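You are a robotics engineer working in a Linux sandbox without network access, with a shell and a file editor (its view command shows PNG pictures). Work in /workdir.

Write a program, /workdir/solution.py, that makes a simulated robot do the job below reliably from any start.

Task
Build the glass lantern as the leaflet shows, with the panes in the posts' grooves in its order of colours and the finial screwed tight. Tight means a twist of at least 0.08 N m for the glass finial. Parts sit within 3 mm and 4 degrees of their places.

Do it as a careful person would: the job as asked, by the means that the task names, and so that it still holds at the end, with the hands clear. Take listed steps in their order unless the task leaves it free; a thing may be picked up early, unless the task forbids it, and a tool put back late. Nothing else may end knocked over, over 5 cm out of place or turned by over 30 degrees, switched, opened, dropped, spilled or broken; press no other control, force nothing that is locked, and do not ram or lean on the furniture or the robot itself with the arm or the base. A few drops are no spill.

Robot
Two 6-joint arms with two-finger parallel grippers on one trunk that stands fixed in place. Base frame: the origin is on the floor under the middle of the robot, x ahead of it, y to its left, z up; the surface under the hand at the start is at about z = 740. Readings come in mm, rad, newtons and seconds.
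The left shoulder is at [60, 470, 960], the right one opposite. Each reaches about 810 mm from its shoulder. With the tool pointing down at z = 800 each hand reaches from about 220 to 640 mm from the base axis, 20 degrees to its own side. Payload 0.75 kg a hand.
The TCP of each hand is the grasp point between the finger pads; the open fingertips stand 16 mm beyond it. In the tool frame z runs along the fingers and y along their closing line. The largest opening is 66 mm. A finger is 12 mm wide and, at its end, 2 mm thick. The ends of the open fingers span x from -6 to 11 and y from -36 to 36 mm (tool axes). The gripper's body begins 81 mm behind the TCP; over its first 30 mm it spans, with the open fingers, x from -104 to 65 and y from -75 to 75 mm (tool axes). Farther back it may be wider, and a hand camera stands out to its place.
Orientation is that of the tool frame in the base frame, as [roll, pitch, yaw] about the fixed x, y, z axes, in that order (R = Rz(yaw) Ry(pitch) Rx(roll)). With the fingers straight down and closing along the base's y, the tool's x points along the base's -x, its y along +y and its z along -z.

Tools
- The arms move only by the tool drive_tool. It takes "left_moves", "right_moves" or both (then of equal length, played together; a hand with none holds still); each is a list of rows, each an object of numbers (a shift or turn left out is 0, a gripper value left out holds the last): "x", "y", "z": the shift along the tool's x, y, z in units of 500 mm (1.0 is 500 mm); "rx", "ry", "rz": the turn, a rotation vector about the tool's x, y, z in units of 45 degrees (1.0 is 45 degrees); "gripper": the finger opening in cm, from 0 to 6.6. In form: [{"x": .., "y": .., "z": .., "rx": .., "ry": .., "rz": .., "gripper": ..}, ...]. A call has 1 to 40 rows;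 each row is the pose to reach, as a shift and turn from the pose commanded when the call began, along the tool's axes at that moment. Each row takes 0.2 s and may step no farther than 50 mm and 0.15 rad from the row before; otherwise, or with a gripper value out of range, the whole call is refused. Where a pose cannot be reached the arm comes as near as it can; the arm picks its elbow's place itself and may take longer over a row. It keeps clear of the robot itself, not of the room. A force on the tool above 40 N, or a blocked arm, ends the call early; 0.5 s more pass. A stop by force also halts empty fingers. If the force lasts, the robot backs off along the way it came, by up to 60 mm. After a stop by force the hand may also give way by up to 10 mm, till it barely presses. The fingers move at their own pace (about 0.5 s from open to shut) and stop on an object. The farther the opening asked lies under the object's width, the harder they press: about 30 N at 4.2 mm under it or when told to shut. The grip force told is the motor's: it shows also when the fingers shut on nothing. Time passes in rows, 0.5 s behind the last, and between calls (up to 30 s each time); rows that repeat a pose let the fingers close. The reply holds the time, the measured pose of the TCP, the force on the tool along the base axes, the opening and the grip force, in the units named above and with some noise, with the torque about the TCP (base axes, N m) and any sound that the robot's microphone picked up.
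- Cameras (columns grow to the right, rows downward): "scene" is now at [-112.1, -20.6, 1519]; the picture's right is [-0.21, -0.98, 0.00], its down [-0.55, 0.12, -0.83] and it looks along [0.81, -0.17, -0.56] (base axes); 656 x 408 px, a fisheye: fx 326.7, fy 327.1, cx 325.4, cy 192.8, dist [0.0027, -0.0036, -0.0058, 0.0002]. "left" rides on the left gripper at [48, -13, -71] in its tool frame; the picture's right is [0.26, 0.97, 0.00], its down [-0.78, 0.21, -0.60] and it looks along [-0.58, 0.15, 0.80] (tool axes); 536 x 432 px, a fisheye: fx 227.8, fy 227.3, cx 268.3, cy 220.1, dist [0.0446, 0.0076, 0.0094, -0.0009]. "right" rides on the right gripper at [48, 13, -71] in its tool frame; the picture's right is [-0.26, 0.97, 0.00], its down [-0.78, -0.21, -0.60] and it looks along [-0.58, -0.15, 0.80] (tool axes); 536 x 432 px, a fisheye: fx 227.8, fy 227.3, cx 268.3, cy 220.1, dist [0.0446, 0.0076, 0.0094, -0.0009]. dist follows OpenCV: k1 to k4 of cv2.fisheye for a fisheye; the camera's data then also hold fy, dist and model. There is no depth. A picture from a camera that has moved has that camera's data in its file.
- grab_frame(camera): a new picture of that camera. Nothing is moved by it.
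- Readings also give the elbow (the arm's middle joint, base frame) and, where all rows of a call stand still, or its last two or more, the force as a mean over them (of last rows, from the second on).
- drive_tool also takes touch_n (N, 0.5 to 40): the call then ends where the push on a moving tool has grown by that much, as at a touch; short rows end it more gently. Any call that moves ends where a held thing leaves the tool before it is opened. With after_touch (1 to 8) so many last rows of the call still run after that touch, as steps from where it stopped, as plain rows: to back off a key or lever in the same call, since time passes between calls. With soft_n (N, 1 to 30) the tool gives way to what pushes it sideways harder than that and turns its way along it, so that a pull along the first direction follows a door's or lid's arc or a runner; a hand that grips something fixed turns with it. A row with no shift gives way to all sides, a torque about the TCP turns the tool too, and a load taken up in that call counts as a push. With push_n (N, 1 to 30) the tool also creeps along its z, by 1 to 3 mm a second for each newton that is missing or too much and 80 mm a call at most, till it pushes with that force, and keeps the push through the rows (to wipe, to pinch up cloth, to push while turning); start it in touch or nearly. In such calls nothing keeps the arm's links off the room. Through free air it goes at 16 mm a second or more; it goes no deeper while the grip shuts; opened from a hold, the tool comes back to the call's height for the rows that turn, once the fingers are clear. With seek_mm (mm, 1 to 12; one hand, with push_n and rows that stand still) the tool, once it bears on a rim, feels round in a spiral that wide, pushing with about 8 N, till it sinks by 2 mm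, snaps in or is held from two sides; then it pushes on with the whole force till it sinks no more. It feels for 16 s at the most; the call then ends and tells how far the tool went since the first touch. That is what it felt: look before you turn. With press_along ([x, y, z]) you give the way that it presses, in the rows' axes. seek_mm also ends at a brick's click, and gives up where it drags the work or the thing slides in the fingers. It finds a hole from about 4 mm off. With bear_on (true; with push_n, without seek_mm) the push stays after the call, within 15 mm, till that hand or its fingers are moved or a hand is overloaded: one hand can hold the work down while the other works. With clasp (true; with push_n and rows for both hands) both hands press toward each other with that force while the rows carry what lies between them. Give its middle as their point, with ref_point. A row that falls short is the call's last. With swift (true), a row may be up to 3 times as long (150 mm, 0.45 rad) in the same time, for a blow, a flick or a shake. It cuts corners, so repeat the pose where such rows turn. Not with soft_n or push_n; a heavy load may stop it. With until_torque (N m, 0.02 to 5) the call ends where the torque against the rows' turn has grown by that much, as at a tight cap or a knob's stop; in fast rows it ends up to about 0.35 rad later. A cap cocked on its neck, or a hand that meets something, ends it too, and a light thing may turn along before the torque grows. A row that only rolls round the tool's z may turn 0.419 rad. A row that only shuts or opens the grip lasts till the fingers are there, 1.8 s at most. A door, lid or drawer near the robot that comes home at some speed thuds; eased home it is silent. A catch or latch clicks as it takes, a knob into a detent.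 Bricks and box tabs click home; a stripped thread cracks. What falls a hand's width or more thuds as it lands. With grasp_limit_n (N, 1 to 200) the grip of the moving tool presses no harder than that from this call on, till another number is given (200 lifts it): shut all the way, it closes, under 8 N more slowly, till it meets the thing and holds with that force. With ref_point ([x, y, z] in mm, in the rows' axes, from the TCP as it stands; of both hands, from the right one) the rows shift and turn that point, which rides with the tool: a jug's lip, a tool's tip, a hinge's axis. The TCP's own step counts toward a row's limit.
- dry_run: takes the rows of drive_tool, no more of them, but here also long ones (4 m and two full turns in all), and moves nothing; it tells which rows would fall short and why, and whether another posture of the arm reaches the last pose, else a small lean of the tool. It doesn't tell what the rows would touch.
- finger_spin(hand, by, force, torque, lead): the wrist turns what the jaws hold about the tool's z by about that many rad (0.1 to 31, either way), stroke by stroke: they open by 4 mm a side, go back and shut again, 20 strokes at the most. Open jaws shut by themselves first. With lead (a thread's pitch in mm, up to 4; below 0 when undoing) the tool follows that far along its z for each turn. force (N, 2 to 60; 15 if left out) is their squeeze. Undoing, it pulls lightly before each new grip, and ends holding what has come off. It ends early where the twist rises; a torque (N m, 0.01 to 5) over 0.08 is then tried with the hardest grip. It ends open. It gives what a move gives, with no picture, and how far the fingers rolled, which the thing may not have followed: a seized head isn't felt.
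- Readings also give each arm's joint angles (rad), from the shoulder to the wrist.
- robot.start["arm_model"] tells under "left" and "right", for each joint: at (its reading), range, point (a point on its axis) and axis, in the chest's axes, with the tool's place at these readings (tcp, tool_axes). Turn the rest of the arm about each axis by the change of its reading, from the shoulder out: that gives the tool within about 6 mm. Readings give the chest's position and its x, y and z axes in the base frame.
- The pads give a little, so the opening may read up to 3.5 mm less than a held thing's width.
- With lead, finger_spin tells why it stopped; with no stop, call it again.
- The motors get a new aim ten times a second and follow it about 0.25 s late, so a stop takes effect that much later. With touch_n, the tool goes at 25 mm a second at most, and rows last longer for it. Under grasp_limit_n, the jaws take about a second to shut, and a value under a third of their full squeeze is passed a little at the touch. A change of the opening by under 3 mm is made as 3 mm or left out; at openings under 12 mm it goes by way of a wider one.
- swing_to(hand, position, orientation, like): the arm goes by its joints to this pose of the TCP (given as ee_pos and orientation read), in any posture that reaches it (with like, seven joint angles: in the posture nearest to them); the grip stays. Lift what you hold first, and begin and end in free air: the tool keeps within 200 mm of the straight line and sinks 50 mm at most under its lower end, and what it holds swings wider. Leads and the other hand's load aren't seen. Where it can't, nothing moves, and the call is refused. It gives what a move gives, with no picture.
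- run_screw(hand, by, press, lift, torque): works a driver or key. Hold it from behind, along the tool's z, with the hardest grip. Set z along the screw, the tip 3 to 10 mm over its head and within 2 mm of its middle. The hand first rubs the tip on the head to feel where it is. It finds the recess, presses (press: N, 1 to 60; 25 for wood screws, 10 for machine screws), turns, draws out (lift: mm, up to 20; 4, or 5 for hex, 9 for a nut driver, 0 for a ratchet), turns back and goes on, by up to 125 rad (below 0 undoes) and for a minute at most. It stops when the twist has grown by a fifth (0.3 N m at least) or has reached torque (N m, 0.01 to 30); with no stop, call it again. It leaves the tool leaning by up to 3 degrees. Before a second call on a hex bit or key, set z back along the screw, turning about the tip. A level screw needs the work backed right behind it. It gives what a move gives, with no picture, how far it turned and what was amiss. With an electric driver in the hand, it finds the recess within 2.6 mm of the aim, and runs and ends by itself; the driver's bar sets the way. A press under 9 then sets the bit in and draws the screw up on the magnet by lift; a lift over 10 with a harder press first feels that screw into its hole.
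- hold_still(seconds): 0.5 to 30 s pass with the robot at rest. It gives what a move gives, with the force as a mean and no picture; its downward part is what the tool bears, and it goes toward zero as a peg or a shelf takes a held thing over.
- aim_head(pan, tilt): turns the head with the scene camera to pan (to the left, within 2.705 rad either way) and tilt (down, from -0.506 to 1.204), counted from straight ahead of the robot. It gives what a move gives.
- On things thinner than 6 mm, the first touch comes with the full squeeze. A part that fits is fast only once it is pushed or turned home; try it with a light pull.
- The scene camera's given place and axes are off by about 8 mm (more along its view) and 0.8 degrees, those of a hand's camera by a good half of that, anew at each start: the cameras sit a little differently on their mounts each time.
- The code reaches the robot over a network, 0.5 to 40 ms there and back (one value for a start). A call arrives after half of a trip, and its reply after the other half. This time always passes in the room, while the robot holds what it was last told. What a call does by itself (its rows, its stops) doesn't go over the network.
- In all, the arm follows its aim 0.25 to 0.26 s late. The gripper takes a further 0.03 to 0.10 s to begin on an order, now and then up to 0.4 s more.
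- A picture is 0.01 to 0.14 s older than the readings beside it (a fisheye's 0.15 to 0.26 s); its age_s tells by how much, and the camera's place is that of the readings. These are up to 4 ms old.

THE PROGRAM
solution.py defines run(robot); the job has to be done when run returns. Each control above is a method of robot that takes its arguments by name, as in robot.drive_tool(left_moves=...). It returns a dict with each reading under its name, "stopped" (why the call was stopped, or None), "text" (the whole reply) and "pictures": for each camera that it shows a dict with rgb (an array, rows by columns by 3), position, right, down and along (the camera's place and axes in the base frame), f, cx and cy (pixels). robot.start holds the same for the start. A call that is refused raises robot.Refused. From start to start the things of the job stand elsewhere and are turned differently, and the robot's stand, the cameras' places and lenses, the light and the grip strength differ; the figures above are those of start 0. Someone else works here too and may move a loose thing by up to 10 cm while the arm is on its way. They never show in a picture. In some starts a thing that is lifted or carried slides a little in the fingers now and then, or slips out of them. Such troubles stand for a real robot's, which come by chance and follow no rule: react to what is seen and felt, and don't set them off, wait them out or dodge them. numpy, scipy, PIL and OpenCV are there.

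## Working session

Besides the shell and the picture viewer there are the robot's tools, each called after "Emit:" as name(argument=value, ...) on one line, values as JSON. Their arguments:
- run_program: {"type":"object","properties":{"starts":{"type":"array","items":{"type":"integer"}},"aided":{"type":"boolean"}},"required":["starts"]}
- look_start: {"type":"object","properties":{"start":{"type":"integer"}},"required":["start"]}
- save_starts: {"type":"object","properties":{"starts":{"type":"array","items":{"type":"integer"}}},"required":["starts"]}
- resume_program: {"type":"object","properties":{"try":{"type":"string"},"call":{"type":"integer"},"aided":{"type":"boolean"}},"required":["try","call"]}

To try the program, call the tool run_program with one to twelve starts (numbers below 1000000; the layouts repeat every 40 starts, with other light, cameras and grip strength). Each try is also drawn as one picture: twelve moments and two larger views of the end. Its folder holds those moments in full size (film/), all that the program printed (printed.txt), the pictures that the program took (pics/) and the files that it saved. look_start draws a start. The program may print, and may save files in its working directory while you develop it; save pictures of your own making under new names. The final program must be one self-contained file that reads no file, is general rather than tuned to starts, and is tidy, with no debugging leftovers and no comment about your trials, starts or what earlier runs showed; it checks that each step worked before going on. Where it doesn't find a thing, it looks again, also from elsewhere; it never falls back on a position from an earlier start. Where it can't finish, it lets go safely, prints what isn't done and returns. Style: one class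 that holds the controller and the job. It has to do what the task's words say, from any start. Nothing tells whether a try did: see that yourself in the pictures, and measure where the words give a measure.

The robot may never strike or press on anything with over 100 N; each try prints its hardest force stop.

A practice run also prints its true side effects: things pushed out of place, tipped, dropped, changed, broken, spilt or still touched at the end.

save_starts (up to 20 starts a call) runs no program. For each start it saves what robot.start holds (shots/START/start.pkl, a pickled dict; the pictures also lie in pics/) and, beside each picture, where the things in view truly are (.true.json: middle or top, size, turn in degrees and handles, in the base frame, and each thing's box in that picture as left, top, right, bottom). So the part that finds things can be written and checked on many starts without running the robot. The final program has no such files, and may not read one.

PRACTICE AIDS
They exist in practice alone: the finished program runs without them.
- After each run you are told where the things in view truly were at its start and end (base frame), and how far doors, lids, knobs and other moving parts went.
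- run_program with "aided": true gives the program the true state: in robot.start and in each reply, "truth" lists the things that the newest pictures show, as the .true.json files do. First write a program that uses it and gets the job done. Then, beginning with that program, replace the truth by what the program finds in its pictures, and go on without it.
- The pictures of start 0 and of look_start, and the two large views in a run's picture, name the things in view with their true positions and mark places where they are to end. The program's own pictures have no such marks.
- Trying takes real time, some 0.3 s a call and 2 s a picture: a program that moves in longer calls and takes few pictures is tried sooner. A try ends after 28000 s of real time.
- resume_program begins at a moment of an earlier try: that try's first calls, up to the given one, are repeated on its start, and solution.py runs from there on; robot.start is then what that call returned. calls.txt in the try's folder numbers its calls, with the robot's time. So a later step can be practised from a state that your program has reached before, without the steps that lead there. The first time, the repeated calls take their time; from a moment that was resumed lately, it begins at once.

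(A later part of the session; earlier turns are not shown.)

```bash
cd /workdir; ls; ls src dev | head -100; wc -l src/*; cat dev/final.py
```

```text
__pycache__
dev
pics
runs
shots
solution.py
src
start0
tmp
dev:
a1.py
a2.py
a3.py
a4.py
a5.py
a6.py
a7.py
a8.py
a9.py
b1.py
b2.py
b3.py
b4.py
b5.py
ba.py
base.py
dbg.py
dk.py
e1.py
e10.py
e11.py
e12.py
e2.py
e3.py
e4.py
e5.py
e6.py
e7.py
e8.py
e9.py
ed.py
f1.py
f10.py
f11.py
f12.py
f13.py
f2.py
f3.py
f4.py
f5.py
f6.py
f7.py
f8.py
f9.py
final.py
fing.py
fronts.json
g1.py
g2.py
g3.py
h1.py
k1.py
lay.py
layouts.json
lg.sh
mk.sh
mock.py
montage.py
o1.py
o2.py
o3.py
o4.py
off.py
p1.py
p2.py
p3.py
p3s.sh
p4.py
p5.py
p6.py
p7.py
plot.py
q1.py
q2.py
q3.py
q4.py
res.sh
rv.py
s1.py
s2.py
s3.py
sf.py
sh.py
shm.py
st.py
t1.py
tab.py
tr.py
v1.py
vis.py
w1.py
x1.py
x10.py
x11.py
x12.py
x13.py
x14.py
x15.py
x16.py
  396 src/a_head.py
  159 src/b_state.py
  321 src/c_vision.py
  168 src/d_move.py
  287 src/e_plan.py
  138 src/f_find.py
  326 src/g_handle.py
   59 src/h_job.py
 1854 total
"""Makes the final solution.py from src, without the hooks."""
import glob, re, sys
text = "".join(open(f).read() for f in sorted(glob.glob("/workdir/src/[a-z]_*.py")))
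text = re.sub(r"    def (report\w*|note)\(self, \*a\):\n        pass\n\n?", "", text)
text = re.sub(r"(?m)^ +self\.(report\w*|note)\(.*\)\n", "", text)
text = text.replace("view = self.look(hand, name, *posts)", "self.look(hand, name, *posts)")
text = text.rstrip() + "\n\n\ndef run(robot):\n    LanternBuilder(robot).build()\n"
assert "note(" not in text and "report" not in text
open(sys.argv[1] if len(sys.argv) > 1 else "/workdir/solution.py", "w").write(text)
print(len(text.splitlines()), "lines; longest", max(map(len, text.splitlines())))
```

```bash
cd /workdir; python dev/final.py; sed -n 1,400p solution.py
```

```text
1826 lines; longest 137
"""Builds the glass lantern: tea light, four posts, four panes, roof and finial.

The arms are soft and read some degrees off, so one Kalman filter holds the pose of every
part together with the errors of joints and cameras.  It is fed by fitting edge models of
the parts to the pictures.  The last millimetre of each fit is found by touch.
Units: mm, rad, N.  Poses are 4x4 matrices; a part's origin is the middle of its foot.
"""
from collections import Counter
from contextlib import contextmanager
from functools import cache
from itertools import permutations, product
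from types import SimpleNamespace

import cv2
import numpy as np
from scipy.spatial import ConvexHull
from scipy.spatial.transform import Rotation

SIDE = {"left": 1, "right": -1}
TOOLS = [f"{hand} tool" for hand in SIDE]
TABLE = 740.0
QUARTER = np.pi / 2

# The arms: link lengths, joint limits with a reserve, how far each joint sags and sticks, and N mm per rad.
SHOULDER, UPPER_ARM, FOREARM, HAND = (60.0, 470.0, 960.0), (59.5, 0.0, 300.0), 300.0, 199.8
JOINT_LOW = np.array([-2.0, -1.5, 0.38, -2.7, 0.18, -2.95])
JOINT_HIGH = np.array([2.4, 1.2, 2.9, 2.7, 2.15, 2.95])
SAG = np.array([0.0, 0.020, 0.009, 0.0, 0.0, 0.0])
STICK = np.array([0.0045, 0.012, 0.006, 0.0015, 0.0015, 0.0035])
STIFFNESS = np.array([80e3, 230e3, 170e3, 85e3, 100e3, 25e3])
OPEN = 66.0
PAD, LOW_PAD = (2.5, 0.0, 8.0), (3.0, 0.0, 12.0)
# Outer corners of the gripper; each must stay ahead of the robot's own body or above it.
BULK = np.array([(x, side * y, z, 1.0) for x, y in ((-104, 30), (35, 75)) for side in (1, -1) for z in (-81, -131)])
BODY_FRONT, BODY_TOP = 195.0, 835.0

# Edges of one finger that its own camera sees (tool axes, y from the pad).
FINGER_EDGES = np.array([
    [[6.1, 0.17, 16.86], [-0.35, 0.04, 16.58]], [[-3.08, 0.41, 13.1], [-24.94, 6.37, -48.7]],
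    [[8.22, 3.3, 14.78], [17.74, 22.78, -31.64]], [[9.08, 6.48, -40.32], [6.63, 4.29, -25.24]],
    [[11.2, 6.74, -44.32], [17.4, 7.38, -50.85]], [[14.31, 7.75, -55.22], [6.66, 7.72, -55.23]]])

# The parts.
PLINTH_HEIGHT, SOCKET, TENON, POST_LENGTH = 24.0, 43.0, 14.0, 129.0
PANE_WIDTH, PANE_HEIGHT, SKIRT, BOSS, STUD = 77.0, 113.0, 8.0, 43.0, 8.0
# The finial: its height on the roof when home, the thread's length, the twist to reach (N m), half a wrist stroke.
FINIAL_HOME, THREAD, TWIST, STROKE = 45.5, 6.5, 0.15, 2.8
POSTS = [f"post {i}" for i in range(4)]
PANES = [f"pane {i}" for i in range(4)]
LARGE, SMALL = ("plinth", "roof", "pane stand", "post stand"), ("tea light", "finial")
LOOSE = ("roof", "tea light", "finial")
# Places on the table that are kept free, and for what.
PLACES = {"site": "plinth", "stand's home": "pane stand", "stand's goal": "pane stand"}
# How a part may come to rest after a fall: the height of what it is on, and its tilt.
RESTS = {"finial": ((0, 1.15), (0, QUARTER), (0, np.pi)), "tea light": ((PLINTH_HEIGHT, 0), (0, QUARTER)),
         "post": ((8, 0), (8, 0.4), (0, 1.35), (0, QUARTER)), "pane": ((6, 0), (PLINTH_HEIGHT, 0)), "roof": ((135, 0),)}
# The leaflet: colours round the lantern, anticlockwise from above, and the order of fitting.
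AROUND = ("teal", "yellow", "red", "blue")
FITTING = ("blue", "red", "yellow", "teal")

# Colours against the table's white, as logs: brightness, red / green, green / blue; mean and spread.
COLOURS = {
    "walnut": ((-0.85, 0.27, 0.24), (0.25, 0.08, 0.10)),
    "oak": ((-0.60, 0.23, 0.40), (0.35, 0.09, 0.14)),
    "pine": ((-0.35, 0.17, 0.30), (0.25, 0.07, 0.10)),
    "slate": ((-1.15, 0.00, -0.02), (0.30, 0.07, 0.08)),
    "ivory": ((0.08, 0.04, 0.08), (0.10, 0.04, 0.05)),
    "flame": ((-0.35, 0.22, 0.70), (0.35, 0.15, 0.40)),
    "brass": ((-0.70, 0.22, 0.85), (0.70, 0.12, 0.35)),
    "yellow": ((-0.50, 0.21, 0.85), (0.35, 0.12, 0.25)),
    "red": ((-1.15, 0.90, 0.42), (0.40, 0.35, 0.25)),
    "blue": ((-0.75, -0.22, -0.55), (0.40, 0.20, 0.30)),
    "teal": ((-0.55, -0.70, 0.03), (0.45, 0.35, 0.13)),
}


class Setback(Exception):
    """A step did not work."""


def frame(p=(0, 0, 0), turn=(0, 0, 0)):
    """Pose from a position and a rotation vector; both may be stacked."""
    p, turn = np.broadcast_arrays(np.asarray(p, float), np.asarray(turn, float))
    m = np.zeros(p.shape[:-1] + (4, 4))
    m[..., :3, :3], m[..., :3, 3], m[..., 3, 3] = Rotation.from_rotvec(turn.copy()).as_matrix(), p, 1
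    return m


def upright(x=0.0, y=0.0, z=0.0, yaw=0.0):
    """Level pose from a position and a heading, or a stack of them."""
    x, y, z, yaw = np.broadcast_arrays(x, y, z, yaw)
    return frame(np.stack([x, y, z], -1), yaw[..., None] * np.array([0.0, 0.0, 1.0]))


def twist(v):
    return frame(v[..., :3], v[..., 3:])


def untwist(m):
    return np.r_[m[:3, 3], Rotation.from_matrix(m[:3, :3]).as_rotvec()]


def inv(m):
    return np.linalg.inv(m)


def carry(m, points):
    return points @ np.swapaxes(m[..., :3, :3], -1, -2) + m[..., None, :3, 3]


def adjoint(m):
    out = np.zeros((6, 6))
    out[:3, :3] = out[3:, 3:] = m[:3, :3]
    out[:3, 3:] = np.cross(m[:3, 3], m[:3, :3].T).T
    return out


def spin(axis, angle):
    """Rotation matrix about x, y or z (0, 1, 2)."""
    i, j, m = (axis + 1) % 3, (axis + 2) % 3, np.eye(3)
    m[i, i] = m[j, j] = np.cos(angle)
    m[j, i], m[i, j] = np.sin(angle), -np.sin(angle)
    return m


def heading(m):
    return np.arctan2(m[1, 0], m[0, 0])


def wrap(angle, period=2 * np.pi):
    return (angle + period / 2) % period - period / 2


def forward(hand, q):
    """Tool pose, and a point on and the direction of each joint's axis."""
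    s, r, p = -SIDE[hand], np.eye(3), np.multiply(SHOULDER, (1, SIDE[hand], 1))
    links = ((2, s, (0, 0, 0)), (1, 1, UPPER_ARM), (1, 1, (0, 0, FOREARM)),
             (2, s, (0, 0, 0)), (1, 1, (0, 0, 0)), (2, s, (0, 0, HAND)))
    points, axes, tool = [], [], np.eye(4)
    for angle, (axis, sign, link) in zip(q, links):
        points.append(p)
        axes.append(sign * r[:, axis])
        r = r @ spin(axis, sign * angle)
        p = p + r @ link
    tool[:3, :3], tool[:3, 3] = r, p
    return tool, np.array(points), np.array(axes)


def inverse(hand, tool):
    """Joint angles (elbow up) for a tool pose, or for a stack of them; out of reach the arm is stretched."""
    s, upper, bend = -SIDE[hand], np.hypot(UPPER_ARM[0], UPPER_ARM[2]), np.arctan2(UPPER_ARM[0], UPPER_ARM[2])
    x, y, z = (tool[..., :3, 3] - HAND * tool[..., :3, 2] - np.multiply(SHOULDER, (1, SIDE[hand], 1))).T
    elbow = np.arccos(np.clip((x * x + y * y + z * z - upper ** 2 - FOREARM ** 2) / (2 * upper * FOREARM), -1, 1))
    waist = np.arctan2(y, x)
    lift = np.arctan2(np.hypot(x, y), z) - np.arctan2(FOREARM * np.sin(elbow), upper + FOREARM * np.cos(elbow))
    a, b, c = (tool[..., i, :3].T for i in range(3))
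    a, b = np.cos(waist) * a + np.sin(waist) * b, np.cos(waist) * b - np.sin(waist) * a
    a, c = np.cos(lift + elbow) * a - np.sin(lift + elbow) * c, np.sin(lift + elbow) * a + np.cos(lift + elbow) * c
    return np.array([s * waist, lift - bend, elbow + bend, s * np.arctan2(b[2], a[2]),
                     np.arccos(np.clip(c[2], -1, 1)), s * np.arctan2(c[1], -c[0])]).T


def mount(hand):
    """Where a hand's camera is meant to sit on the tool."""
    s, m = SIDE[hand], frame((48, -13 * SIDE[hand], -70.5))
    axes = [[0.2555 * s, -0.7755, -0.578], [0.967, 0.2055 * s, 0.153 * s], [0.0, -0.5975, 0.802]]
    m[:3, :3] = Rotation.from_matrix(axes).as_matrix()
    return m


def square(hx, hy, z, x=0.0, y=0.0):
    return np.array([(x + hx, y + hy, z), (x - hx, y + hy, z), (x - hx, y - hy, z), (x + hx, y - hy, z)], float)


def circle(r, z):
    a = np.arange(32) * np.pi / 16
    return np.c_[r * np.cos(a), r * np.sin(a), np.full(32, z)]


def grid(*axes):
    return np.array(list(product(*axes)), float)


def rim(corners):
    """The edges round a polygon."""
    return np.stack([corners, np.roll(corners, 1, 0)], 1)


def walls(low, high):
    """The edges of a block between two polygons."""
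    return np.r_[rim(low), rim(high), np.stack([low, high], 1)]


def solid(*corners):
    """Convex body: its corners, and its faces as rows (normal, offset)."""
    corners = np.concatenate(corners)
    hull = ConvexHull(corners)
    return SimpleNamespace(corners=corners[hull.vertices], faces=np.unique(hull.equations.round(4), axis=0))


def placed(body, m):
    normals = body.faces[:, :3] @ m[:3, :3].T
    return SimpleNamespace(corners=carry(m, body.corners), faces=np.c_[normals, body.faces[:, 3] - normals @ m[:3, 3]])


def along(edges, weights, count):
    """Points spread over edges in proportion to their weights, and the edges' directions there."""
    ends = np.cumsum(weights)
    at = (np.arange(count) + 0.5) * ends[-1] / count
    i = np.searchsorted(ends, at)
    run = edges[i, 1] - edges[i, 0]
    return edges[i, 1] - run * ((ends[i] - at) / weights[i])[:, None], run / np.linalg.norm(run, axis=1)[:, None]


def shape(edges, solids, paint, outlines=(), period=2 * np.pi):
    """A part's model.  Paint maps colours to points in the part; outlines are its round bodies."""
    edges = np.concatenate(edges)
    lengths = np.linalg.norm(edges[:, 1] - edges[:, 0], axis=1)
    cloud = np.concatenate([along(edges, lengths, int(lengths.sum() / 6))[0]] + [s.corners for s in solids])
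    return SimpleNamespace(edges=edges, solids=solids, paint=paint, outlines=outlines, period=period, cloud=cloud,
                           half=np.ptp(cloud, axis=0) / 2, middle=upright(z=cloud[:, 2].max() / 2))


def resting(model, floor, tilt):
    """A part's pose with this tilt, over a point of the table, with its lowest point this high."""
    tilted = frame(turn=(0, tilt, 0)) @ inv(model.middle)
    return upright(z=TABLE + floor - carry(tilted, model.cloud)[:, 2].min()) @ tilted


def block(hx, hy, height, paint):
    low, high = square(hx, hy, 0), square(hx, hy, height)
    return shape([walls(low, high)], [solid(low, high)], paint, period=np.pi)


def make_shapes():
    h = PLINTH_HEIGHT
    low, high = square(64, 64, 0), square(64, 64, h)
    sockets = [rim(square(5.9, 5.9, h, x, y)) for x, y, _ in square(SOCKET, SOCKET, 0)]
    ring = [rim(circle(22.4, h + 6)), rim(circle(19.9, h + 6))]
    spots = grid((-54, -27, 0, 27, 54), (-54, -27, 0, 27, 54), (h,))
    plinth = shape([walls(low, high)] + ring + sockets, [solid(low, high)], {"walnut": spots}, period=QUARTER)

    w, g, e = 9.0, 2.7, 4.1
    section = np.array([(w, w), (g, w), (g, e), (-g, e), (-g, w), (-w, w), (-w, -w), (w, -w), (w, -g), (e, -g), (e, g), (w, g)])
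    foot, top = (np.c_[section, np.full(12, z)] for z in (TENON, POST_LENGTH))
    tenon, shoulder = (square(5.1, 5.1, 0), square(5.1, 5.1, TENON)), square(w, w, TENON)
    post = shape([rim(top), rim(shoulder), np.stack([foot, top], 1)[[0, 1, 4, 5, 6, 7, 8, 11]], walls(*tenon)],
                 [solid(shoulder, square(w, w, POST_LENGTH)), solid(*tenon)],
                 {"oak": np.r_[grid((-7, 7), (-7, 7), (50, 90, 127)), grid((0,), (0,), (3, 5, 7, 9))]})

    hem, low, high = square(55.4, 55.4, 0), square(58, 58, SKIRT), square(58, 58, 11)
    flat, boss = square(39.7, 39.7, 23.6), solid(circle(15.9, 23.6), circle(15.9, BOSS))
    roof = shape([rim(hem), walls(low, high), rim(flat), rim(circle(15.9, BOSS))],
                 [solid(hem, hem + (0, 0, SKIRT)), solid(low, high), solid(square(52, 52, 11), flat), boss,
                  solid(square(2, 2, BOSS), square(2, 2, BOSS + STUD))],
                 {"slate": grid((-51, -25, 25, 51), (-51, -25, 25, 51), (11,))}, [boss], QUARTER)

    body = solid(circle(19.2, 0), circle(19.2, 18.2))
    light = shape([rim(circle(19.2, 18.2))], [body, solid(square(3, 3, 18), square(2, 2, 38))],
                  {"ivory": circle(14, 18)[::4], "flame": grid((0,), (0,), (24, 27, 30, 33))}, [body], 0)

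    knob = solid(circle(9, 9), circle(14, 12.7), circle(14, 22), circle(10, 26), circle(4, 28))
    finial = shape([rim(circle(8.9, 0)), rim(circle(14, 22))], [knob, solid(circle(8.9, 0), circle(8.9, 9))],
                   {"teal": np.r_[circle(9, 20)[::4], [(0, 0, 23)]], "brass": circle(6, 2)[::6]}, [knob], 0)

    return {"plinth": plinth, "post": post, "roof": roof, "tea light": light, "finial": finial,
            "pane": block(PANE_WIDTH / 2, 2, PANE_HEIGHT, {"glass": grid((-28, 0, 28), (0,), (60, 100))}),
            "post stand": block(110, 35, 22, {"pine": grid((-100, -55, 0, 55, 100), (-26, 26), (22,))}),
            "pane stand": block(108, 60, 26, {"pine": grid((-100, 0, 100), (-53, 0, 53), (26,))})}


@cache
def finger_solids(opening):
    out = []
    for s in (1, -1):
        blade = np.array([(-2, 0, 17), (7.6, 0, 17), (-2, 2.4, 17), (7.6, 2.4, 17), (-26, 6.5, -53), (11, 6.5, -44),
                          (-26, 26, -40), (19, 25, -36), (19, 7, -53)])
        for corners in (blade, grid((-27, 21), (7, 42), (-38, -81))):
            out.append(solid((corners + (0, opening / 2, 0)) * (1, s, 1)))
    return out


@cache
def gripper_solids(hand, opening):
    rail, bracket = solid(grid((-35, 35), (-75, 75), (-81, -125))), solid(grid((-104, 40), (-30, 30), (-81, -150)))
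    camera = solid(carry(mount(hand), grid((-14, 14), (-14, 14), (-22, 4))))
    return finger_solids(opening) + [rail, bracket, camera]


def leaning(tilt):
    """The tool pointing down and this much toward +x, with its camera on the low side."""
    return frame(turn=np.multiply.outer(np.pi - np.asarray(tilt), (0, 1, 0)))


def grasps(height, width, headings, tilts, best, shifts=0, pad=PAD):
    """Ways to take a part at this height, with a shift from its middle for each tilt: tool poses in its frame, and costs."""
    turn, tilt = grid(np.arange(headings) * 2 * np.pi / headings, tilts).T
    poses = upright(z=height, yaw=turn) @ upright(np.resize(shifts, len(tilt))) @ leaning(tilt) @ inv(frame(pad))
    return SimpleNamespace(poses=poses, cost=0.6 * np.square(tilt - best), width=width,
                           opening=min(width + 20, OPEN) if width else OPEN)


def is_poised(tools):
    """Which tool poses come from above, with the fingers closing level and the gripper's body off the table."""
    return (tools[..., 2, 2] < 0) & (np.abs(tools[..., 2, :2] + (0.07, 0)) < (0.74, 0.3)).all(-1)


def worth(ease, options):
    """How good grasps are that leave the joints this much ease; -1 if out of reach."""
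    return np.where(ease > 0.03, np.minimum(ease, 3 * ease - 0.3) - options.cost, -1)


def loss(score):
    return np.square(0.55 - score)


def held_at(options, places):
    """The same grasps about each of several places in a part."""
    return SimpleNamespace(poses=(places[:, None] @ options.poses).reshape(-1, 4, 4), cost=np.tile(options.cost, len(places)),
                           width=options.width, opening=options.opening)


def pickups(heights, width, headings):
    """Ways to take a fallen part: square to its axis, at one of these heights and with any lean."""
    tilts = np.arange(0.45, 2.6, 0.075)
    options = grasps(0, width, headings, np.r_[tilts, -tilts], 0, pad=LOW_PAD)
    options.opening = width + 14
    return held_at(options, upright(z=heights))


def make_grasps():
    tilts = np.array([0, 0.15, 0.3, 0.45, 0.6, 0.68, 0.75, 0.83, 0.9])
    return {"plinth": grasps(PLINTH_HEIGHT + 4, 45, 12, tilts, 0.1, pad=(4, 0, 14)),
            "tea light": grasps(16, 38, 24, tilts, 0.1, pad=(3, 0, 10)),
            "post": grasps(POST_LENGTH - 21, 18, 4, tilts, 0.2),
            "pane": grasps(PANE_HEIGHT - 17, 4, 2, tilts[:8], 0.15, np.maximum(50 * tilts[:8] - 27, 0)),
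            "roof": grasps(36, 32, 12, tilts, 0.1),
            "finial": grasps(18, 28, 24, tilts, 0.0, pad=(2, 0, 11)),
            "fallen post": pickups((82, 108, 56, 30), 18, 4),
            "fallen tea light": pickups((11,), 38, 12),
            "fallen finial": pickups((17,), 28, 12),
            "raising": grasps(POST_LENGTH - 21, 18, 4, tilts[4:], 0.6, pad=LOW_PAD),
            "screwing": grasps(17, 28, 24, (0,), 0.0, pad=(0, 0, 8)),
            "pulling": grasps(55, 4, 1, tilts[3:7], 0.5, -22),
            "pushing": grasps(13, 0, 1, tilts[2:7], 0.4, -5, pad=(-2, 0, 17))}


QUARTERS = upright(yaw=np.arange(4) * QUARTER)
# The ways round that a post can fill the same room.
POST_WAYS = np.r_[QUARTERS, frame((0, 0, POST_LENGTH + TENON), (0, np.pi, 0)) @ QUARTERS]
# Where the parts belong, in the plinth's frame.
POST_SEATS = QUARTERS @ upright(-SOCKET, -SOCKET, PLINTH_HEIGHT - TENON)
PANE_SEATS = (QUARTERS[:, None] @ upright(0, -SOCKET, PLINTH_HEIGHT) @ QUARTERS[::2]).reshape(8, 4, 4)
ROOF_SEATS = QUARTERS @ upright(z=PLINTH_HEIGHT - TENON + POST_LENGTH - SKIRT)
LIGHT_SEATS = upright(z=PLINTH_HEIGHT, yaw=np.arange(12) * np.pi / 6)
FINIAL_SEATS = LIGHT_SEATS @ upright(z=ROOF_SEATS[0, 2, 3] + FINIAL_HOME - PLINTH_HEIGHT)
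# Close fits: their depth, the part's half diagonal, and how it is worked in.
FITS = {"post": SimpleNamespace(depth=TENON, radius=7.3, tilt=0.24, off=-3, on=1, push=1.6, caught=1.5),
        "tea light": SimpleNamespace(depth=6, radius=19.2, tilt=0.1, off=-3, on=1, push=1.6, caught=1.2),
        "roof": SimpleNamespace(depth=SKIRT, radius=76, tilt=0.05, off=5, on=-4, push=0, caught=0)}
SEATS = {"roof": ROOF_SEATS, "tea light": LIGHT_SEATS, "finial": FINIAL_SEATS}


def project(view, points):
    """Fisheye picture coordinates of points in the camera's axes."""
    r = np.hypot(points[..., 0], points[..., 1]) + 1e-9
    t = np.arctan2(r, points[..., 2])
    k, t2 = view.dist, t * t
    d = t * (1 + t2 * (k[0] + t2 * (k[1] + t2 * (k[2] + t2 * k[3])))) / r
    return points[..., :2] * d[..., None] * view.focal + view.centre


def pixels(view, uv):
    """Row and column of each picture point, held within the picture."""
    uv = np.clip(uv + 0.5, 0, np.array(view.open.shape[::-1]) - 1).astype(int)
    return uv[..., 1], uv[..., 0]


def exposed(eye, points, solids):
    """The points in a body that none of its other solids hides."""
    for body in solids:
        within = (points @ body.faces[:, :3].T + body.faces[:, 3]).max(1) < 0.3
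        points = points[within | ~hidden(eye, points, [body], -0.3)]
    return points


def hidden(eye, points, solids, grown):
    """Which points lie behind or in one of the solids, each grown by that much."""
    out, rays = np.zeros(len(points), bool), points - eye
    for body in solids:
        slope = rays @ body.faces[:, :3].T + 1e-12
        t = (grown - body.faces[:, 3] - body.faces[:, :3] @ eye) / slope
        out |= np.where(slope < 0, t, 0).max(1).clip(0) < np.where(slope > 0, t, 1).min(1).clip(None, 1)
    return out


class LanternBuilder:
    """The controller and the job."""

    def __init__(self, robot):
```

```bash
cd /workdir; sed -n 400,880p solution.py
```

```text
    def __init__(self, robot):
        self.robot, self.reading = robot, robot.start
        self.random = np.random.default_rng(0)
        self.shapes, self.grasps = make_shapes(), make_grasps()
        self.nodes, self.cov = {}, np.zeros((0, 0))
        self.joints, self.aim, self.opening, self.casts = {}, {}, {}, {}
        self.doubtful, self.seated, self.held = {}, set(), None
        self.front, self.turn, self.moves = None, 0, Counter()
        self.add("head", None, np.eye(4), (0, 0, 0, 0, 0, 0))
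        self.add("scene", "head", np.eye(4), (6, 6, 10, 0.012, 0.012, 0.012))
        for hand in SIDE:
            self.add(f"{hand} shoulder", None, np.eye(4), (4, 4, 3, 0.001, 0.001, 0))
            self.add(f"{hand} arm", f"{hand} shoulder", np.eye(4), (0.02, 0.015, 0.015, 0.05, 0.03, 0.03))
            self.nodes[f"{hand} arm"].offset = np.zeros(6)
            self.add(f"{hand} tool", f"{hand} arm", np.eye(4), (0, 0, 0, 0, 0, 0))
            self.add(hand, f"{hand} tool", mount(hand), (3, 3, 5, 0.006, 0.006, 0.006))
        self.take(robot.start)

    # ------------------------------------------------------------------ what is known

    def add(self, name, parent, pose, sigma, kind=None):
        """Enters a frame, whose pose is relative to its parent, with six uncertainties."""
        slot = slice(len(self.cov), len(self.cov) + 6)
        self.cov = np.pad(self.cov, (0, 6))
        self.nodes[name] = SimpleNamespace(parent=parent, pose=pose, slot=slot, offset=None, colour=None,
                                           kind=kind, shape=self.shapes.get(kind), found=False, visited=[])
        self.loosen(name, sigma)

    def loosen(self, name, sigma):
        slot = self.nodes[name].slot
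        self.cov[slot, slot] += np.diag(np.square(sigma) + 1e-12)

    def reset(self, name, parent, pose, sigma):
        """Forgets what was known about a frame."""
        node = self.nodes[name]
        node.parent, node.pose = parent, pose
        self.cov[node.slot], self.cov[:, node.slot] = 0, 0
        self.loosen(name, sigma)

    def pose(self, name):
        if name is None:
            return np.eye(4)
        return self.pose(self.nodes[name].parent) @ self.nodes[name].pose

    def between(self, base, name):
        return inv(self.pose(base)) @ self.pose(name)

    def sensitivity(self, base, name):
        """How the errors in the filter move a frame, in its own axes, against another."""
        out = np.zeros((6, len(self.cov)))
        for link, sign in ((name, 1), (base, -1)):
            while link is not None:
                node = self.nodes[link]
                if node.offset is None:
                    out[:, node.slot] += sign * adjoint(self.pose(link))
                else:
                    hand = link.split()[0]
                    _, points, axes = forward(hand, self.joints[hand] + node.offset)
                    out[:, node.slot] += sign * adjoint(self.pose(node.parent)) @ np.c_[np.cross(points, axes), axes].T
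                link = node.parent
        return adjoint(inv(self.pose(name))) @ out

    def doubt(self, base, name):
        g = self.sensitivity(base, name)
        return g @ self.cov @ g.T

    def observe(self, base, name, pose, sigma):
        """Takes in that one frame has this pose in another."""
        shift = untwist(inv(self.between(base, name)) @ pose)
        self.correct(self.sensitivity(base, name), shift, np.diag(np.square(sigma)))

    def correct(self, g, shift, noise):
        """The filter's update for a measured shift, to which the errors contribute by g."""
        gain = self.cov @ g.T @ np.linalg.inv(g @ self.cov @ g.T + noise)
        change, keep = gain @ shift, np.eye(len(self.cov)) - gain @ g
        self.cov = keep @ self.cov @ keep.T + gain @ noise @ gain.T
        for node in self.nodes.values():
            if node.offset is None:
                node.pose = node.pose @ twist(change[node.slot])
            else:
                node.offset += change[node.slot]
        self.place_arms()

    def attach(self, name, parent):
        """Lets a part ride with another frame from now on."""
        node, step = self.nodes[name], np.eye(len(self.cov))
        step[node.slot] = self.sensitivity(parent, name)
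        node.pose, node.parent = self.between(parent, name), parent
        self.cov = step @ self.cov @ step.T

    def slacken(self, name, play):
        """Allows for a part having slid by about so much.  In a hand it stays midway between the pads, and square to them."""
        node = self.nodes[name]
        self.loosen(name, np.multiply(play, (1, 1, 1, 0.012, 0.012, 0.012)))
        if node.parent in TOOLS:
            closing, middle = node.pose[1, :3], carry(inv(node.pose), np.array([PAD])) * (0, 0, 1)
            face = np.cross((0, 0, 1), closing.round())
            slopes = np.array([np.r_[closing, np.cross(middle[0], closing)], np.r_[0, 0, 0, np.cross(face, closing)]])
            self.correct(slopes @ self.sensitivity(node.parent, name), [-carry(node.pose, middle)[0, 1], -face @ closing],
                         np.diag(np.square((0.3, 0.009 if name in POSTS + PANES else 1e3))))

    def family(self, name):
        """A part and all that stand in it."""
        return [name] + [m for n, node in self.nodes.items() if node.parent == name for m in self.family(n)]

    @contextmanager
    def imagine(self, name, pose):
        """Lets a part be elsewhere for the length of a thought."""
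        node = self.nodes[name]
        kept, node.pose = node.pose, pose
        try:
            yield
        finally:
            node.pose = kept

    def is_fallen(self, name):
        return self.pose(name)[2, 2] < 0.85

    def parts(self, without=()):
        return [n for n, node in self.nodes.items() if node.found and n not in without]

    def place_arms(self):
        for hand in SIDE:
            node = self.nodes[f"{hand} arm"]
            node.pose = forward(hand, self.joints[hand] + node.offset)[0]

    def take(self, reply):
        """Takes in the robot's readings.  An arm that has moved has new play in its joints."""
        self.reading = reply
        for hand in SIDE:
            tool = frame(reply[f"{hand}_ee_pos"], Rotation.from_euler("xyz", reply[f"{hand}_orientation"]).as_rotvec())
            q = inverse(hand, tool)
            travel = np.abs(q - self.joints.get(hand, q + 1)).max()
            self.joints[hand], self.opening[hand] = q, reply[f"{hand}_grip_width"]
            if travel > 0.003:
                self.reset(f"{hand} tool", f"{hand} arm", np.eye(4), (0.5, 0.5, 0.5, 0.002, 0.002, 0.002))
                self.loosen(f"{hand} arm", np.full(6, 0.0007 * min(1.0, travel) ** 0.5))
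        self.place_arms()
        return reply

    def solids(self, names):
        return [placed(body, self.pose(n)) for n in names for body in self.nodes[n].shape.solids]

    def robot_solids(self, camera):
        """What of the robot can block a camera's sight."""
        out = []
        for hand in SIDE:
            tool = self.pose(f"{hand} tool")
            out += [placed(body, tool) for body in finger_solids(self.opening[hand])]
            if hand != camera:
                out += [placed(body, tool) for body in gripper_solids(hand, OPEN)[-3:]]
                _, points, _ = forward(hand, self.joints[hand])
                cube, spine = grid((-45, 45), (-45, 45), (-45, 45)), [*points[1:4], tool[:3, 3] - 130 * tool[:3, 2]]
                out += [solid(a + cube, b + cube) for a, b in zip(spine, spine[1:])]
        return out

    # ------------------------------------------------------------------ seeing

    def picture(self, camera):
        """A new picture, with maps of its colours and of the distance to edges of eight directions."""
        data = self.robot.grab_frame(camera=camera)["pictures"][camera]
        if camera == "scene":
            axes = Rotation.from_matrix(np.c_[data["right"], data["down"], data["along"]])
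            self.nodes["head"].pose = frame(data["position"], axes.as_rotvec())
        rgb = cv2.GaussianBlur(np.asarray(data["rgb"], np.float32), (0, 0), 0.6)
        view = SimpleNamespace(camera=camera, dist=data["dist"], focal=np.array([data["f"], data["fy"]]),
                               centre=np.array([data["cx"], data["cy"]]), pose=self.pose(camera),
                               rgb=rgb, robot=self.robot_solids(camera))
        rows, columns = np.mgrid[:rgb.shape[0], :rgb.shape[1]]
        view.open = np.hypot(columns - data["cx"], rows - data["cy"]) < 1.13 * data["f"]
        view.open[:4], view.open[-4:], view.open[:, :4], view.open[:, -4:] = False, False, False, False

        dx, dy = (cv2.Sobel(100 * np.log(rgb + 30), cv2.CV_32F, *d) for d in ((1, 0), (0, 1)))
        edge = cv2.Canny(dx.astype(np.int16), dy.astype(np.int16), 20, 36, L2gradient=True) > 0
        normal = 0.5 * np.arctan2(2 * (dx * dy).sum(2), (dx * dx - dy * dy).sum(2))
        view.gaps = np.stack([cv2.distanceTransform(
            np.uint8(~(edge & (np.abs(wrap(normal - i * np.pi / 8, np.pi)) < 0.4))), cv2.DIST_L2, 3) for i in range(8)])

        if camera not in self.casts:
            top = grid(np.arange(270, 650, 10), np.arange(-450, 451, 10), (TABLE,))
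            at = pixels(view, project(view, carry(inv(view.pose), top)))
            tones = rgb[at][view.open[at]]
            self.casts[camera] = np.median(tones[tones[:, 2] >= np.median(tones[:, 2])], axis=0)
        even = rgb / self.casts[camera]
        plain = rgb[view.open & (even.max(2) < 1.15 * even.min(2))]
        white = np.median(plain[plain[:, 1] > 0.6 * np.percentile(plain[:, 1], 95)], axis=0)
        logs = np.log((rgb + 4) / white)
        tint = np.dstack([logs.mean(2), logs[..., 0] - logs[..., 1], logs[..., 1] - logs[..., 2]])
        view.colours = {name: 1 / (1 + (np.square((tint - mean) / spread).sum(2) / 4) ** 2)
                        for name, (mean, spread) in COLOURS.items()}
        view.colours["glass"] = np.max([view.colours[c] for c in AROUND], axis=0)
        return view

    def marks(self, view, names, pose, spacing=3.0):
        """Edge points and coloured points of the parts that show if the first has this pose in the camera."""
        eye, back = inv(pose)[:3, 3], inv(self.pose(names[0]))
        edges, paint = [], {}
        for name in names:
            node, m = self.nodes[name], back @ self.pose(name)
            edges.append(carry(m, node.shape.edges))
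            for body in node.shape.outlines:
                corners = carry(m, body.corners)
                order = cv2.convexHull(np.float32(project(view, carry(pose, corners))), returnPoints=False)[:, 0]
                edges.append(rim(corners[order]))
            for colour, points in node.shape.paint.items():
                paint.setdefault(node.colour or colour, []).append(carry(m, points))
        edges = np.concatenate(edges)
        cuts = edges[:, :1] + np.linspace(0, 1, 5)[:, None] * (edges[:, 1:] - edges[:, :1])
        edges = np.stack([cuts[:, :-1], cuts[:, 1:]], 2).reshape(-1, 2, 3)
        ends = project(view, carry(pose, edges))
        lengths = np.linalg.norm(ends[:, 1] - ends[:, 0], axis=1) + 1e-6
        points, runs = along(edges, lengths, int(np.clip(lengths.sum() / spacing, 30, 600)))

        own = [placed(body, back) for body in self.solids(names)]
        to_part = inv(view.pose @ pose)
        others = [placed(body, to_part) for body in self.solids(self.parts(names))]
        robot = [placed(body, to_part) for body in view.robot]

        def shows(p):
            inside = view.open[pixels(view, project(view, carry(pose, p)))]
            return inside & ~hidden(eye, p, others, -0.3) & ~hidden(eye, p, robot, 1.5)

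        facing = ~hidden(eye, points, own, -0.3)
        keep = facing & shows(points)
        paint = {colour: exposed(eye, np.concatenate(p), own) for colour, p in paint.items()}
        return SimpleNamespace(points=points[keep], runs=runs[keep], share=keep.sum() / max(facing.sum(), 1),
                               paint={colour: p[shows(p)] for colour, p in paint.items()})

    def rate(self, view, marks, poses, slack, usable=None):
        """How well each of many poses fits, from 0 to 1, by edges within some pixels and by colour."""
        usable = view.open if usable is None else usable
        hits = count = 0
        for colour, points in marks.paint.items():
            at = pixels(view, project(view, carry(poses, points)))
            hits, count = hits + (view.colours[colour][at] * usable[at]).sum(1), count + usable[at].sum(1)
        by_colour = (hits + 0.15) / (count + 0.5)
        if slack is None:
            return by_colour, count
        step = slice(None, None, 1 + len(marks.points) // 160)
        uv = project(view, carry(poses, marks.points[step]))
        run = project(view, carry(poses, (marks.points + marks.runs)[step])) - uv
        way = np.rint(np.arctan2(run[..., 1], run[..., 0]) * 8 / np.pi + 4).astype(int) % 8
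        at = pixels(view, uv)
        by_edges = (usable[at] / (1 + np.square(view.gaps[(way,) + at] / slack))).sum(1) / (usable[at].sum(1) + 2)
        return 0.65 * by_edges + 0.35 * by_colour, count

    def anneal(self, rate, guesses, spread, slack):
        """Improves a crowd of guesses with ever finer steps; gives them back, the best first."""
        while True:
            scores = rate(guesses, max(slack, 1.2))
            order = np.argsort(-scores)
            if slack < 1.2:
                return guesses[order], scores[order]
            slack, spread, best = slack * 0.55, spread * 0.55, guesses[order[:50]]
            steps = self.random.normal(size=(500, guesses.shape[1])) @ spread.T
            guesses = np.r_[best, np.tile(best, (10, 1)) + steps]

    def edge_offsets(self, view, uv, normals, reach):
        """Pixels along each normal to the nearest clear edge, and that edge's strength."""
        steps = np.arange(-reach - 1.5, reach + 1.51, 0.5)
        profile = 0
        for aside in (-1, 0, 1):
            at = np.float32((uv + aside * normals[:, ::-1] * (-1, 1))[:, None] + steps[:, None] * normals[:, None])
            profile = profile + cv2.remap(view.rgb, at[..., 0], at[..., 1], cv2.INTER_CUBIC) / 3
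        profile = 100 * profile / (profile.mean(1, keepdims=True) + 30)
        slope, steps = np.linalg.norm(profile[:, 3:] - profile[:, :-3], axis=2) / 1.5, steps[1:-2] + 0.25
        peaks = np.where((slope[:, 1:-1] >= slope[:, :-2]) & (slope[:, 1:-1] > slope[:, 2:]), slope[:, 1:-1], 0)
        i, k = (np.sqrt(peaks) * np.exp(-np.square(steps[1:-1] / reach))).argmax(1), np.arange(len(uv))
        a, b, c = slope[k, i], slope[k, i + 1], slope[k, i + 2]
        return steps[i + 1] + np.clip(0.25 * (a - c) / np.minimum(a - 2 * b + c, -1e-6), -0.5, 0.5), peaks[k, i]

    def refine(self, view, marks, prior, doubt, shift):
        """Draws a pose (as a shift from the prior) onto the edges; also gives what the edges tell about it."""
        stiffness = np.linalg.inv(doubt)
        for reach in (3.0, 2.0, 1.5, 1.5):
            pose = prior @ twist(shift)
            uv = project(view, carry(pose, marks.points))
            run = project(view, carry(pose, marks.points + 0.1 * marks.runs)) - uv
            normals = run[:, ::-1] * (-1, 1) / (np.linalg.norm(run, axis=1)[:, None] + 1e-9)
            nudges = np.array([0.01, 0.01, 0.01, 1e-4, 1e-4, 1e-4])
            moved = project(view, carry(pose @ twist(np.diag(nudges)), marks.points)) - uv
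            slopes = ((moved * normals).sum(2) / nudges[:, None]).T
            offsets, strength = self.edge_offsets(view, uv, normals, reach)
            trust, step = np.clip((strength - 2.5) / 5, 0, 1), np.zeros(6)
            for _ in range(3):
                weights = trust / (1 + np.square((offsets - slopes @ step) / (0.45 * reach))) ** 2 / 0.8
                told = slopes.T @ (slopes * weights[:, None])
                step = np.linalg.solve(told + stiffness, slopes.T @ (weights * offsets) - stiffness @ shift)
            shift = shift + step
        return shift, told, np.mean((strength > 3) * np.exp(-np.square(offsets - slopes @ step)))

    def fit(self, view, marks, prior, doubt):
        """The best pose near the prior, or None if too little of the part is in sight."""
        if len(marks.points) < 12:
            return None
        spread = np.linalg.cholesky(doubt)
        stiffness = np.linalg.inv(doubt)
        uv = project(view, carry(np.r_[prior @ twist(spread.T), [prior]], marks.points))
        blur = np.sqrt(np.square(uv[:6] - uv[6]).sum((0, 2)).mean())

        def rate(shifts, slack):
            return self.rate(view, marks, prior @ twist(shifts), slack)[0] - 0.004 * (shifts @ stiffness * shifts).sum(1)

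        def settle(start):
            shift, told, quality = self.refine(view, marks, prior, doubt, start)
            colour, count = self.rate(view, marks, (prior @ twist(shift))[None], None)
            colour, surprise = colour[0] if np.any(count) else 0.5, shift @ stiffness @ shift
            return SimpleNamespace(shift=shift, told=told, quality=quality, colour=colour, surprise=surprise,
                                   score=quality + 0.3 * colour - 0.004 * surprise)

        best = settle(np.zeros(6))
        if blur > 1.0:
            guesses = 1.3 * self.random.normal(size=(int(min(150 * blur, 2000)), 6)) @ spread.T
            starts = list(self.anneal(rate, guesses, 0.8 * spread, 0.5 * blur)[0][[0, 10]])
            lengthwise = best.shift + np.outer(np.linspace(-3, 3, 90), np.eye(6)[2] * np.sqrt(doubt[2, 2]))
            starts.append(lengthwise[rate(lengthwise, 2.0).argmax()])
            best = max([best] + [settle(start) for start in starts], key=lambda f: f.score)
        return best

    def believe(self, view, name, prior, doubt, fit, floor):
        """Puts a fit into the filter, which trusts it no better than the floor (mm)."""
        told = fit.told + 1e-3 * np.linalg.inv(doubt)
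        noise = np.linalg.inv(told)
        measured = fit.shift + noise @ np.linalg.solve(doubt, fit.shift)
        g = self.sensitivity(view.camera, name)
        self.correct(g, measured, noise + np.diag(np.square([floor] * 3 + [floor / 100] * 3)))
        view.pose = self.pose(view.camera)

    def match(self, view, names, floor=0.1, jumped=False):
        """Measures parts as one body.  True if seen, False if missing, None if out of sight."""
        node = self.nodes[names[0]]
        prior, doubt = self.between(view.camera, names[0]), self.doubt(view.camera, names[0])
        marks = self.marks(view, names, prior)
        fit = self.fit(view, marks, prior, doubt) if marks.share > 0.25 or len(marks.points) > 50 else None
        if fit is None:
            return None
        if not jumped and (fit.quality < 0.55 or node.parent in TOOLS):
            jump = self.jump(names[0])
            other = self.fit(view, marks, prior, doubt + jump)
            if other.score > fit.score + 0.04 and other.quality > 0.5:
                node.pose = node.pose @ twist(jump @ np.linalg.solve(doubt + jump, other.shift))
                self.cov[node.slot, node.slot] += jump
                return self.match(view, names, floor, True)
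        seen = fit.quality > 0.45 and fit.quality + fit.colour > 0.8 and fit.surprise < 60
        if seen:
            self.believe(view, names[0], prior, doubt, fit, floor)
        return seen

    def drift(self, name, shift, turn):
        """The doubt about a part that may have been pushed this far.  Unless it lies flat on the table it may also rock."""
        pose, model = self.pose(name), self.nodes[name].shape
        rock = 0.06 * (np.abs(pose[2, :3]).max() < 0.999 or carry(pose, model.cloud)[:, 2].min() > TABLE + 3)
        sigma = (shift, shift, 40 * rock, rock, rock, max(turn * bool(model.period), 2 * rock))
        spread = adjoint(inv(pose) @ upright(*(pose @ model.middle)[:3, 3])) * sigma
        return spread @ spread.T

    def jump(self, name):
        """How far a part may have gone unnoticed: been pushed, slid between the fingers, or rocked in its seat."""
        node = self.nodes[name]
        if node.parent is None:
            return self.drift(name, 6, 0.06)
        if node.parent in TOOLS:
            spread = adjoint(inv(node.pose) @ frame(PAD)) * (3, 0.3, 7, 0.01, 0.08, 0.01)
        else:
            spread = np.diag((1, 1, 2, 0.04, 0.04, 0.04))
        return spread @ spread.T

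    def look(self, camera, *wanted):
        """Takes a picture and measures the large things in it, then the wanted parts.  Tells what was seen."""
        view = self.picture(camera)
        if camera in SIDE and self.doubt(camera, f"{camera} tool")[:3, :3].trace() > 9:
            self.match_fingers(view)
        large = [n for n in LARGE if self.nodes[n].found and self.nodes[n].parent is None]
        if large and self.doubt(camera, large[0])[3:5, 3:5].trace() > 0.01 ** 2:
            self.match(view, [m for n in large for m in self.family(n)], 2.0)
        view.seen = {}
        for name in large:
            whole = name.endswith("stand")
            view.seen[name] = self.match(view, self.family(name) if whole else [name], 1.0 if whole else 0.1)
        for name in wanted:
            if name not in view.seen:
                view.seen[name] = self.match(view, [name])
        return view

    def match_fingers(self, view):
        """Measures how the camera sits on its hand, by the fingers in its picture."""
        tool, edges = f"{view.camera} tool", FINGER_EDGES + (0, self.opening[view.camera] / 2, 0)
        edges = np.r_[edges, edges * (1, -1, 1)]
        points, runs = along(edges, np.linalg.norm(edges[:, 1] - edges[:, 0], axis=1), 200)
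        marks = SimpleNamespace(points=points, runs=runs, paint={}, share=1)
        prior, doubt = self.between(view.camera, tool), self.doubt(view.camera, tool)
        fit = self.fit(view, marks, prior, doubt)
        if fit.quality > 0.4:
            self.believe(view, tool, prior, doubt, fit, 0.4)

    def search(self, name, views, floor=0, tilt=0, near=None):
        """Likely poses of a part that rests this high with this tilt, by several pictures at once."""
        node, names = self.nodes[name], self.family(name)
        rest, back, paint, edges = resting(node.shape, floor, tilt), inv(self.pose(name)), {}, []
        for n in names:
            member, m = self.nodes[n], back @ self.pose(n)
            edges.append(carry(m, member.shape.edges))
            for colour, points in member.shape.paint.items():
                shown = exposed(1000 * rest[2, :3], points, member.shape.solids)
                paint.setdefault(member.colour or colour, []).append(carry(m, shown))
        edges = np.concatenate(edges)
        points, runs = along(edges, np.linalg.norm(edges[:, 1] - edges[:, 0], axis=1), 150 if node.shape.period else 24)
        marks = SimpleNamespace(points=points, runs=runs, paint={c: np.concatenate(p) for c, p in paint.items()})
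        total = sum(len(p) for p in marks.paint.values())
        masks = [self.sight(view, names, TABLE + floor + 18) for view in views]

        def lying(guesses):
            return frame(guesses * (1, 1, 0), guesses * (0, 0, 1)) @ rest

        def rate(guesses, slack):
            poses = lying(guesses)
            rated = [self.rate(v, marks, inv(v.pose) @ poses, slack, m) for v, m in zip(views, masks)]
            return sum(s * n for s, n in rated) / (sum(n for _, n in rated) + 0.3 * total)

        step, turn = (10, 0.2) if node.shape.period else (4, 0.6)
        period = 2 * np.pi if 0 < tilt < np.pi else node.shape.period or turn
        guesses = grid(np.arange(180, 760, step), np.arange(-520, 580, step),
                       heading(self.pose(name)) + np.arange(-period / 2, period / 2, turn))
        if near is not None:
            guesses = guesses[np.linalg.norm(guesses[:, :2] - near, axis=1) < 240]
        scores = np.concatenate([rate(part, None) for part in np.array_split(guesses, 1 + len(guesses) // 4000)])
        guesses, finds = guesses[np.argsort(-scores)], []
        for _ in range(1 if name in LARGE else 4 if near is None else 2):
            finds.append(self.anneal(rate, guesses[:800], np.diag([step, step, 0.75 * turn]), 4.0)[0][0])
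            guesses = guesses[np.linalg.norm(guesses[:, :2] - finds[-1][:2], axis=1) > 35]
        finds = lying(np.array(finds))
        return list((finds[:, None] @ POST_WAYS[:8 if tilt > 1 else 4]).reshape(-1, 4, 4) if name in POSTS else finds)

    def sight(self, view, names, height):
        """Where in a picture neither the robot nor other parts hide what is at this height."""
        covered = np.uint8(~view.open)
        for body in self.solids(self.parts(names)) + view.robot:
            corners = carry(inv(view.pose), np.maximum(body.corners, (-np.inf, -np.inf, height)))
            pairs = corners[:, None] + np.linspace(0, 1, 4)[:, None, None, None] * (corners - corners[:, None])
            ahead = pairs[pairs[..., 2] > 5]
            if len(ahead) and body.corners[:, 2].max() > height:
                cv2.fillConvexPoly(covered, cv2.convexHull(np.int32(project(view, ahead))), 1)
        return cv2.dilate(covered, np.ones((3, 3), np.uint8)) == 0

    def likeness(self, name, views, pose):
        """How well edges and colours show the part in this pose, from 0 to 2, over the pictures that have it in sight."""
        marks = []
        with self.imagine(name, inv(self.pose(self.nodes[name].parent)) @ pose):
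            doubt = self.drift(name, 4, 0.02) + np.diag(np.square((0.1, 0.1, 1, 0.004, 0.004, 0.004)))
            for view in views:
                prior = inv(view.pose) @ pose
                shown = self.marks(view, self.family(name), prior)
                if shown.share > 0.4 and (fit := self.fit(view, shown, prior, doubt)):
                    marks.append(fit.quality + fit.colour)
        return sum(marks) / (len(marks) + 0.05)

    def enter_parts(self):
        """The parts of the kit, and how posts and panes stand in their stands."""
        for name in ("plinth", "roof", "post stand", "pane stand", "tea light", "finial"):
            self.add(name, None, np.eye(4), np.zeros(6), name)
        for name, x in zip(POSTS, (-82.5, -27.5, 27.5, 82.5)):
            self.add(name, "post stand", upright(x, 0, 8), (0.7, 0.7, 0.2, 0.012, 0.012, 0.03), "post")
            self.nodes[name].notches = np.zeros(4)
        for name, (x, y, _) in zip(PANES, square(55.5, 39, 0)):
            self.add(name, "pane stand", upright(x, y, 6), (1.5, 1.0, 0.2, 0.03, 0.003, 0.015), "pane")
        for name, kind in PLACES.items():
            self.add(name, None, np.eye(4), np.zeros(6), kind)

    # ------------------------------------------------------------------ moving

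    def angles(self, hand, tool=None):
        """True joint angles: the present ones, or those for a tool pose."""
        if tool is None:
            return self.joints[hand] + self.nodes[f"{hand} arm"].offset
        return inverse(hand, inv(self.pose(f"{hand} shoulder")) @ tool)

    def tool_at(self, hand, q):
        return self.pose(f"{hand} shoulder") @ forward(hand, q)[0]

    def tool(self, hand):
        return self.pose(f"{hand} tool")
```

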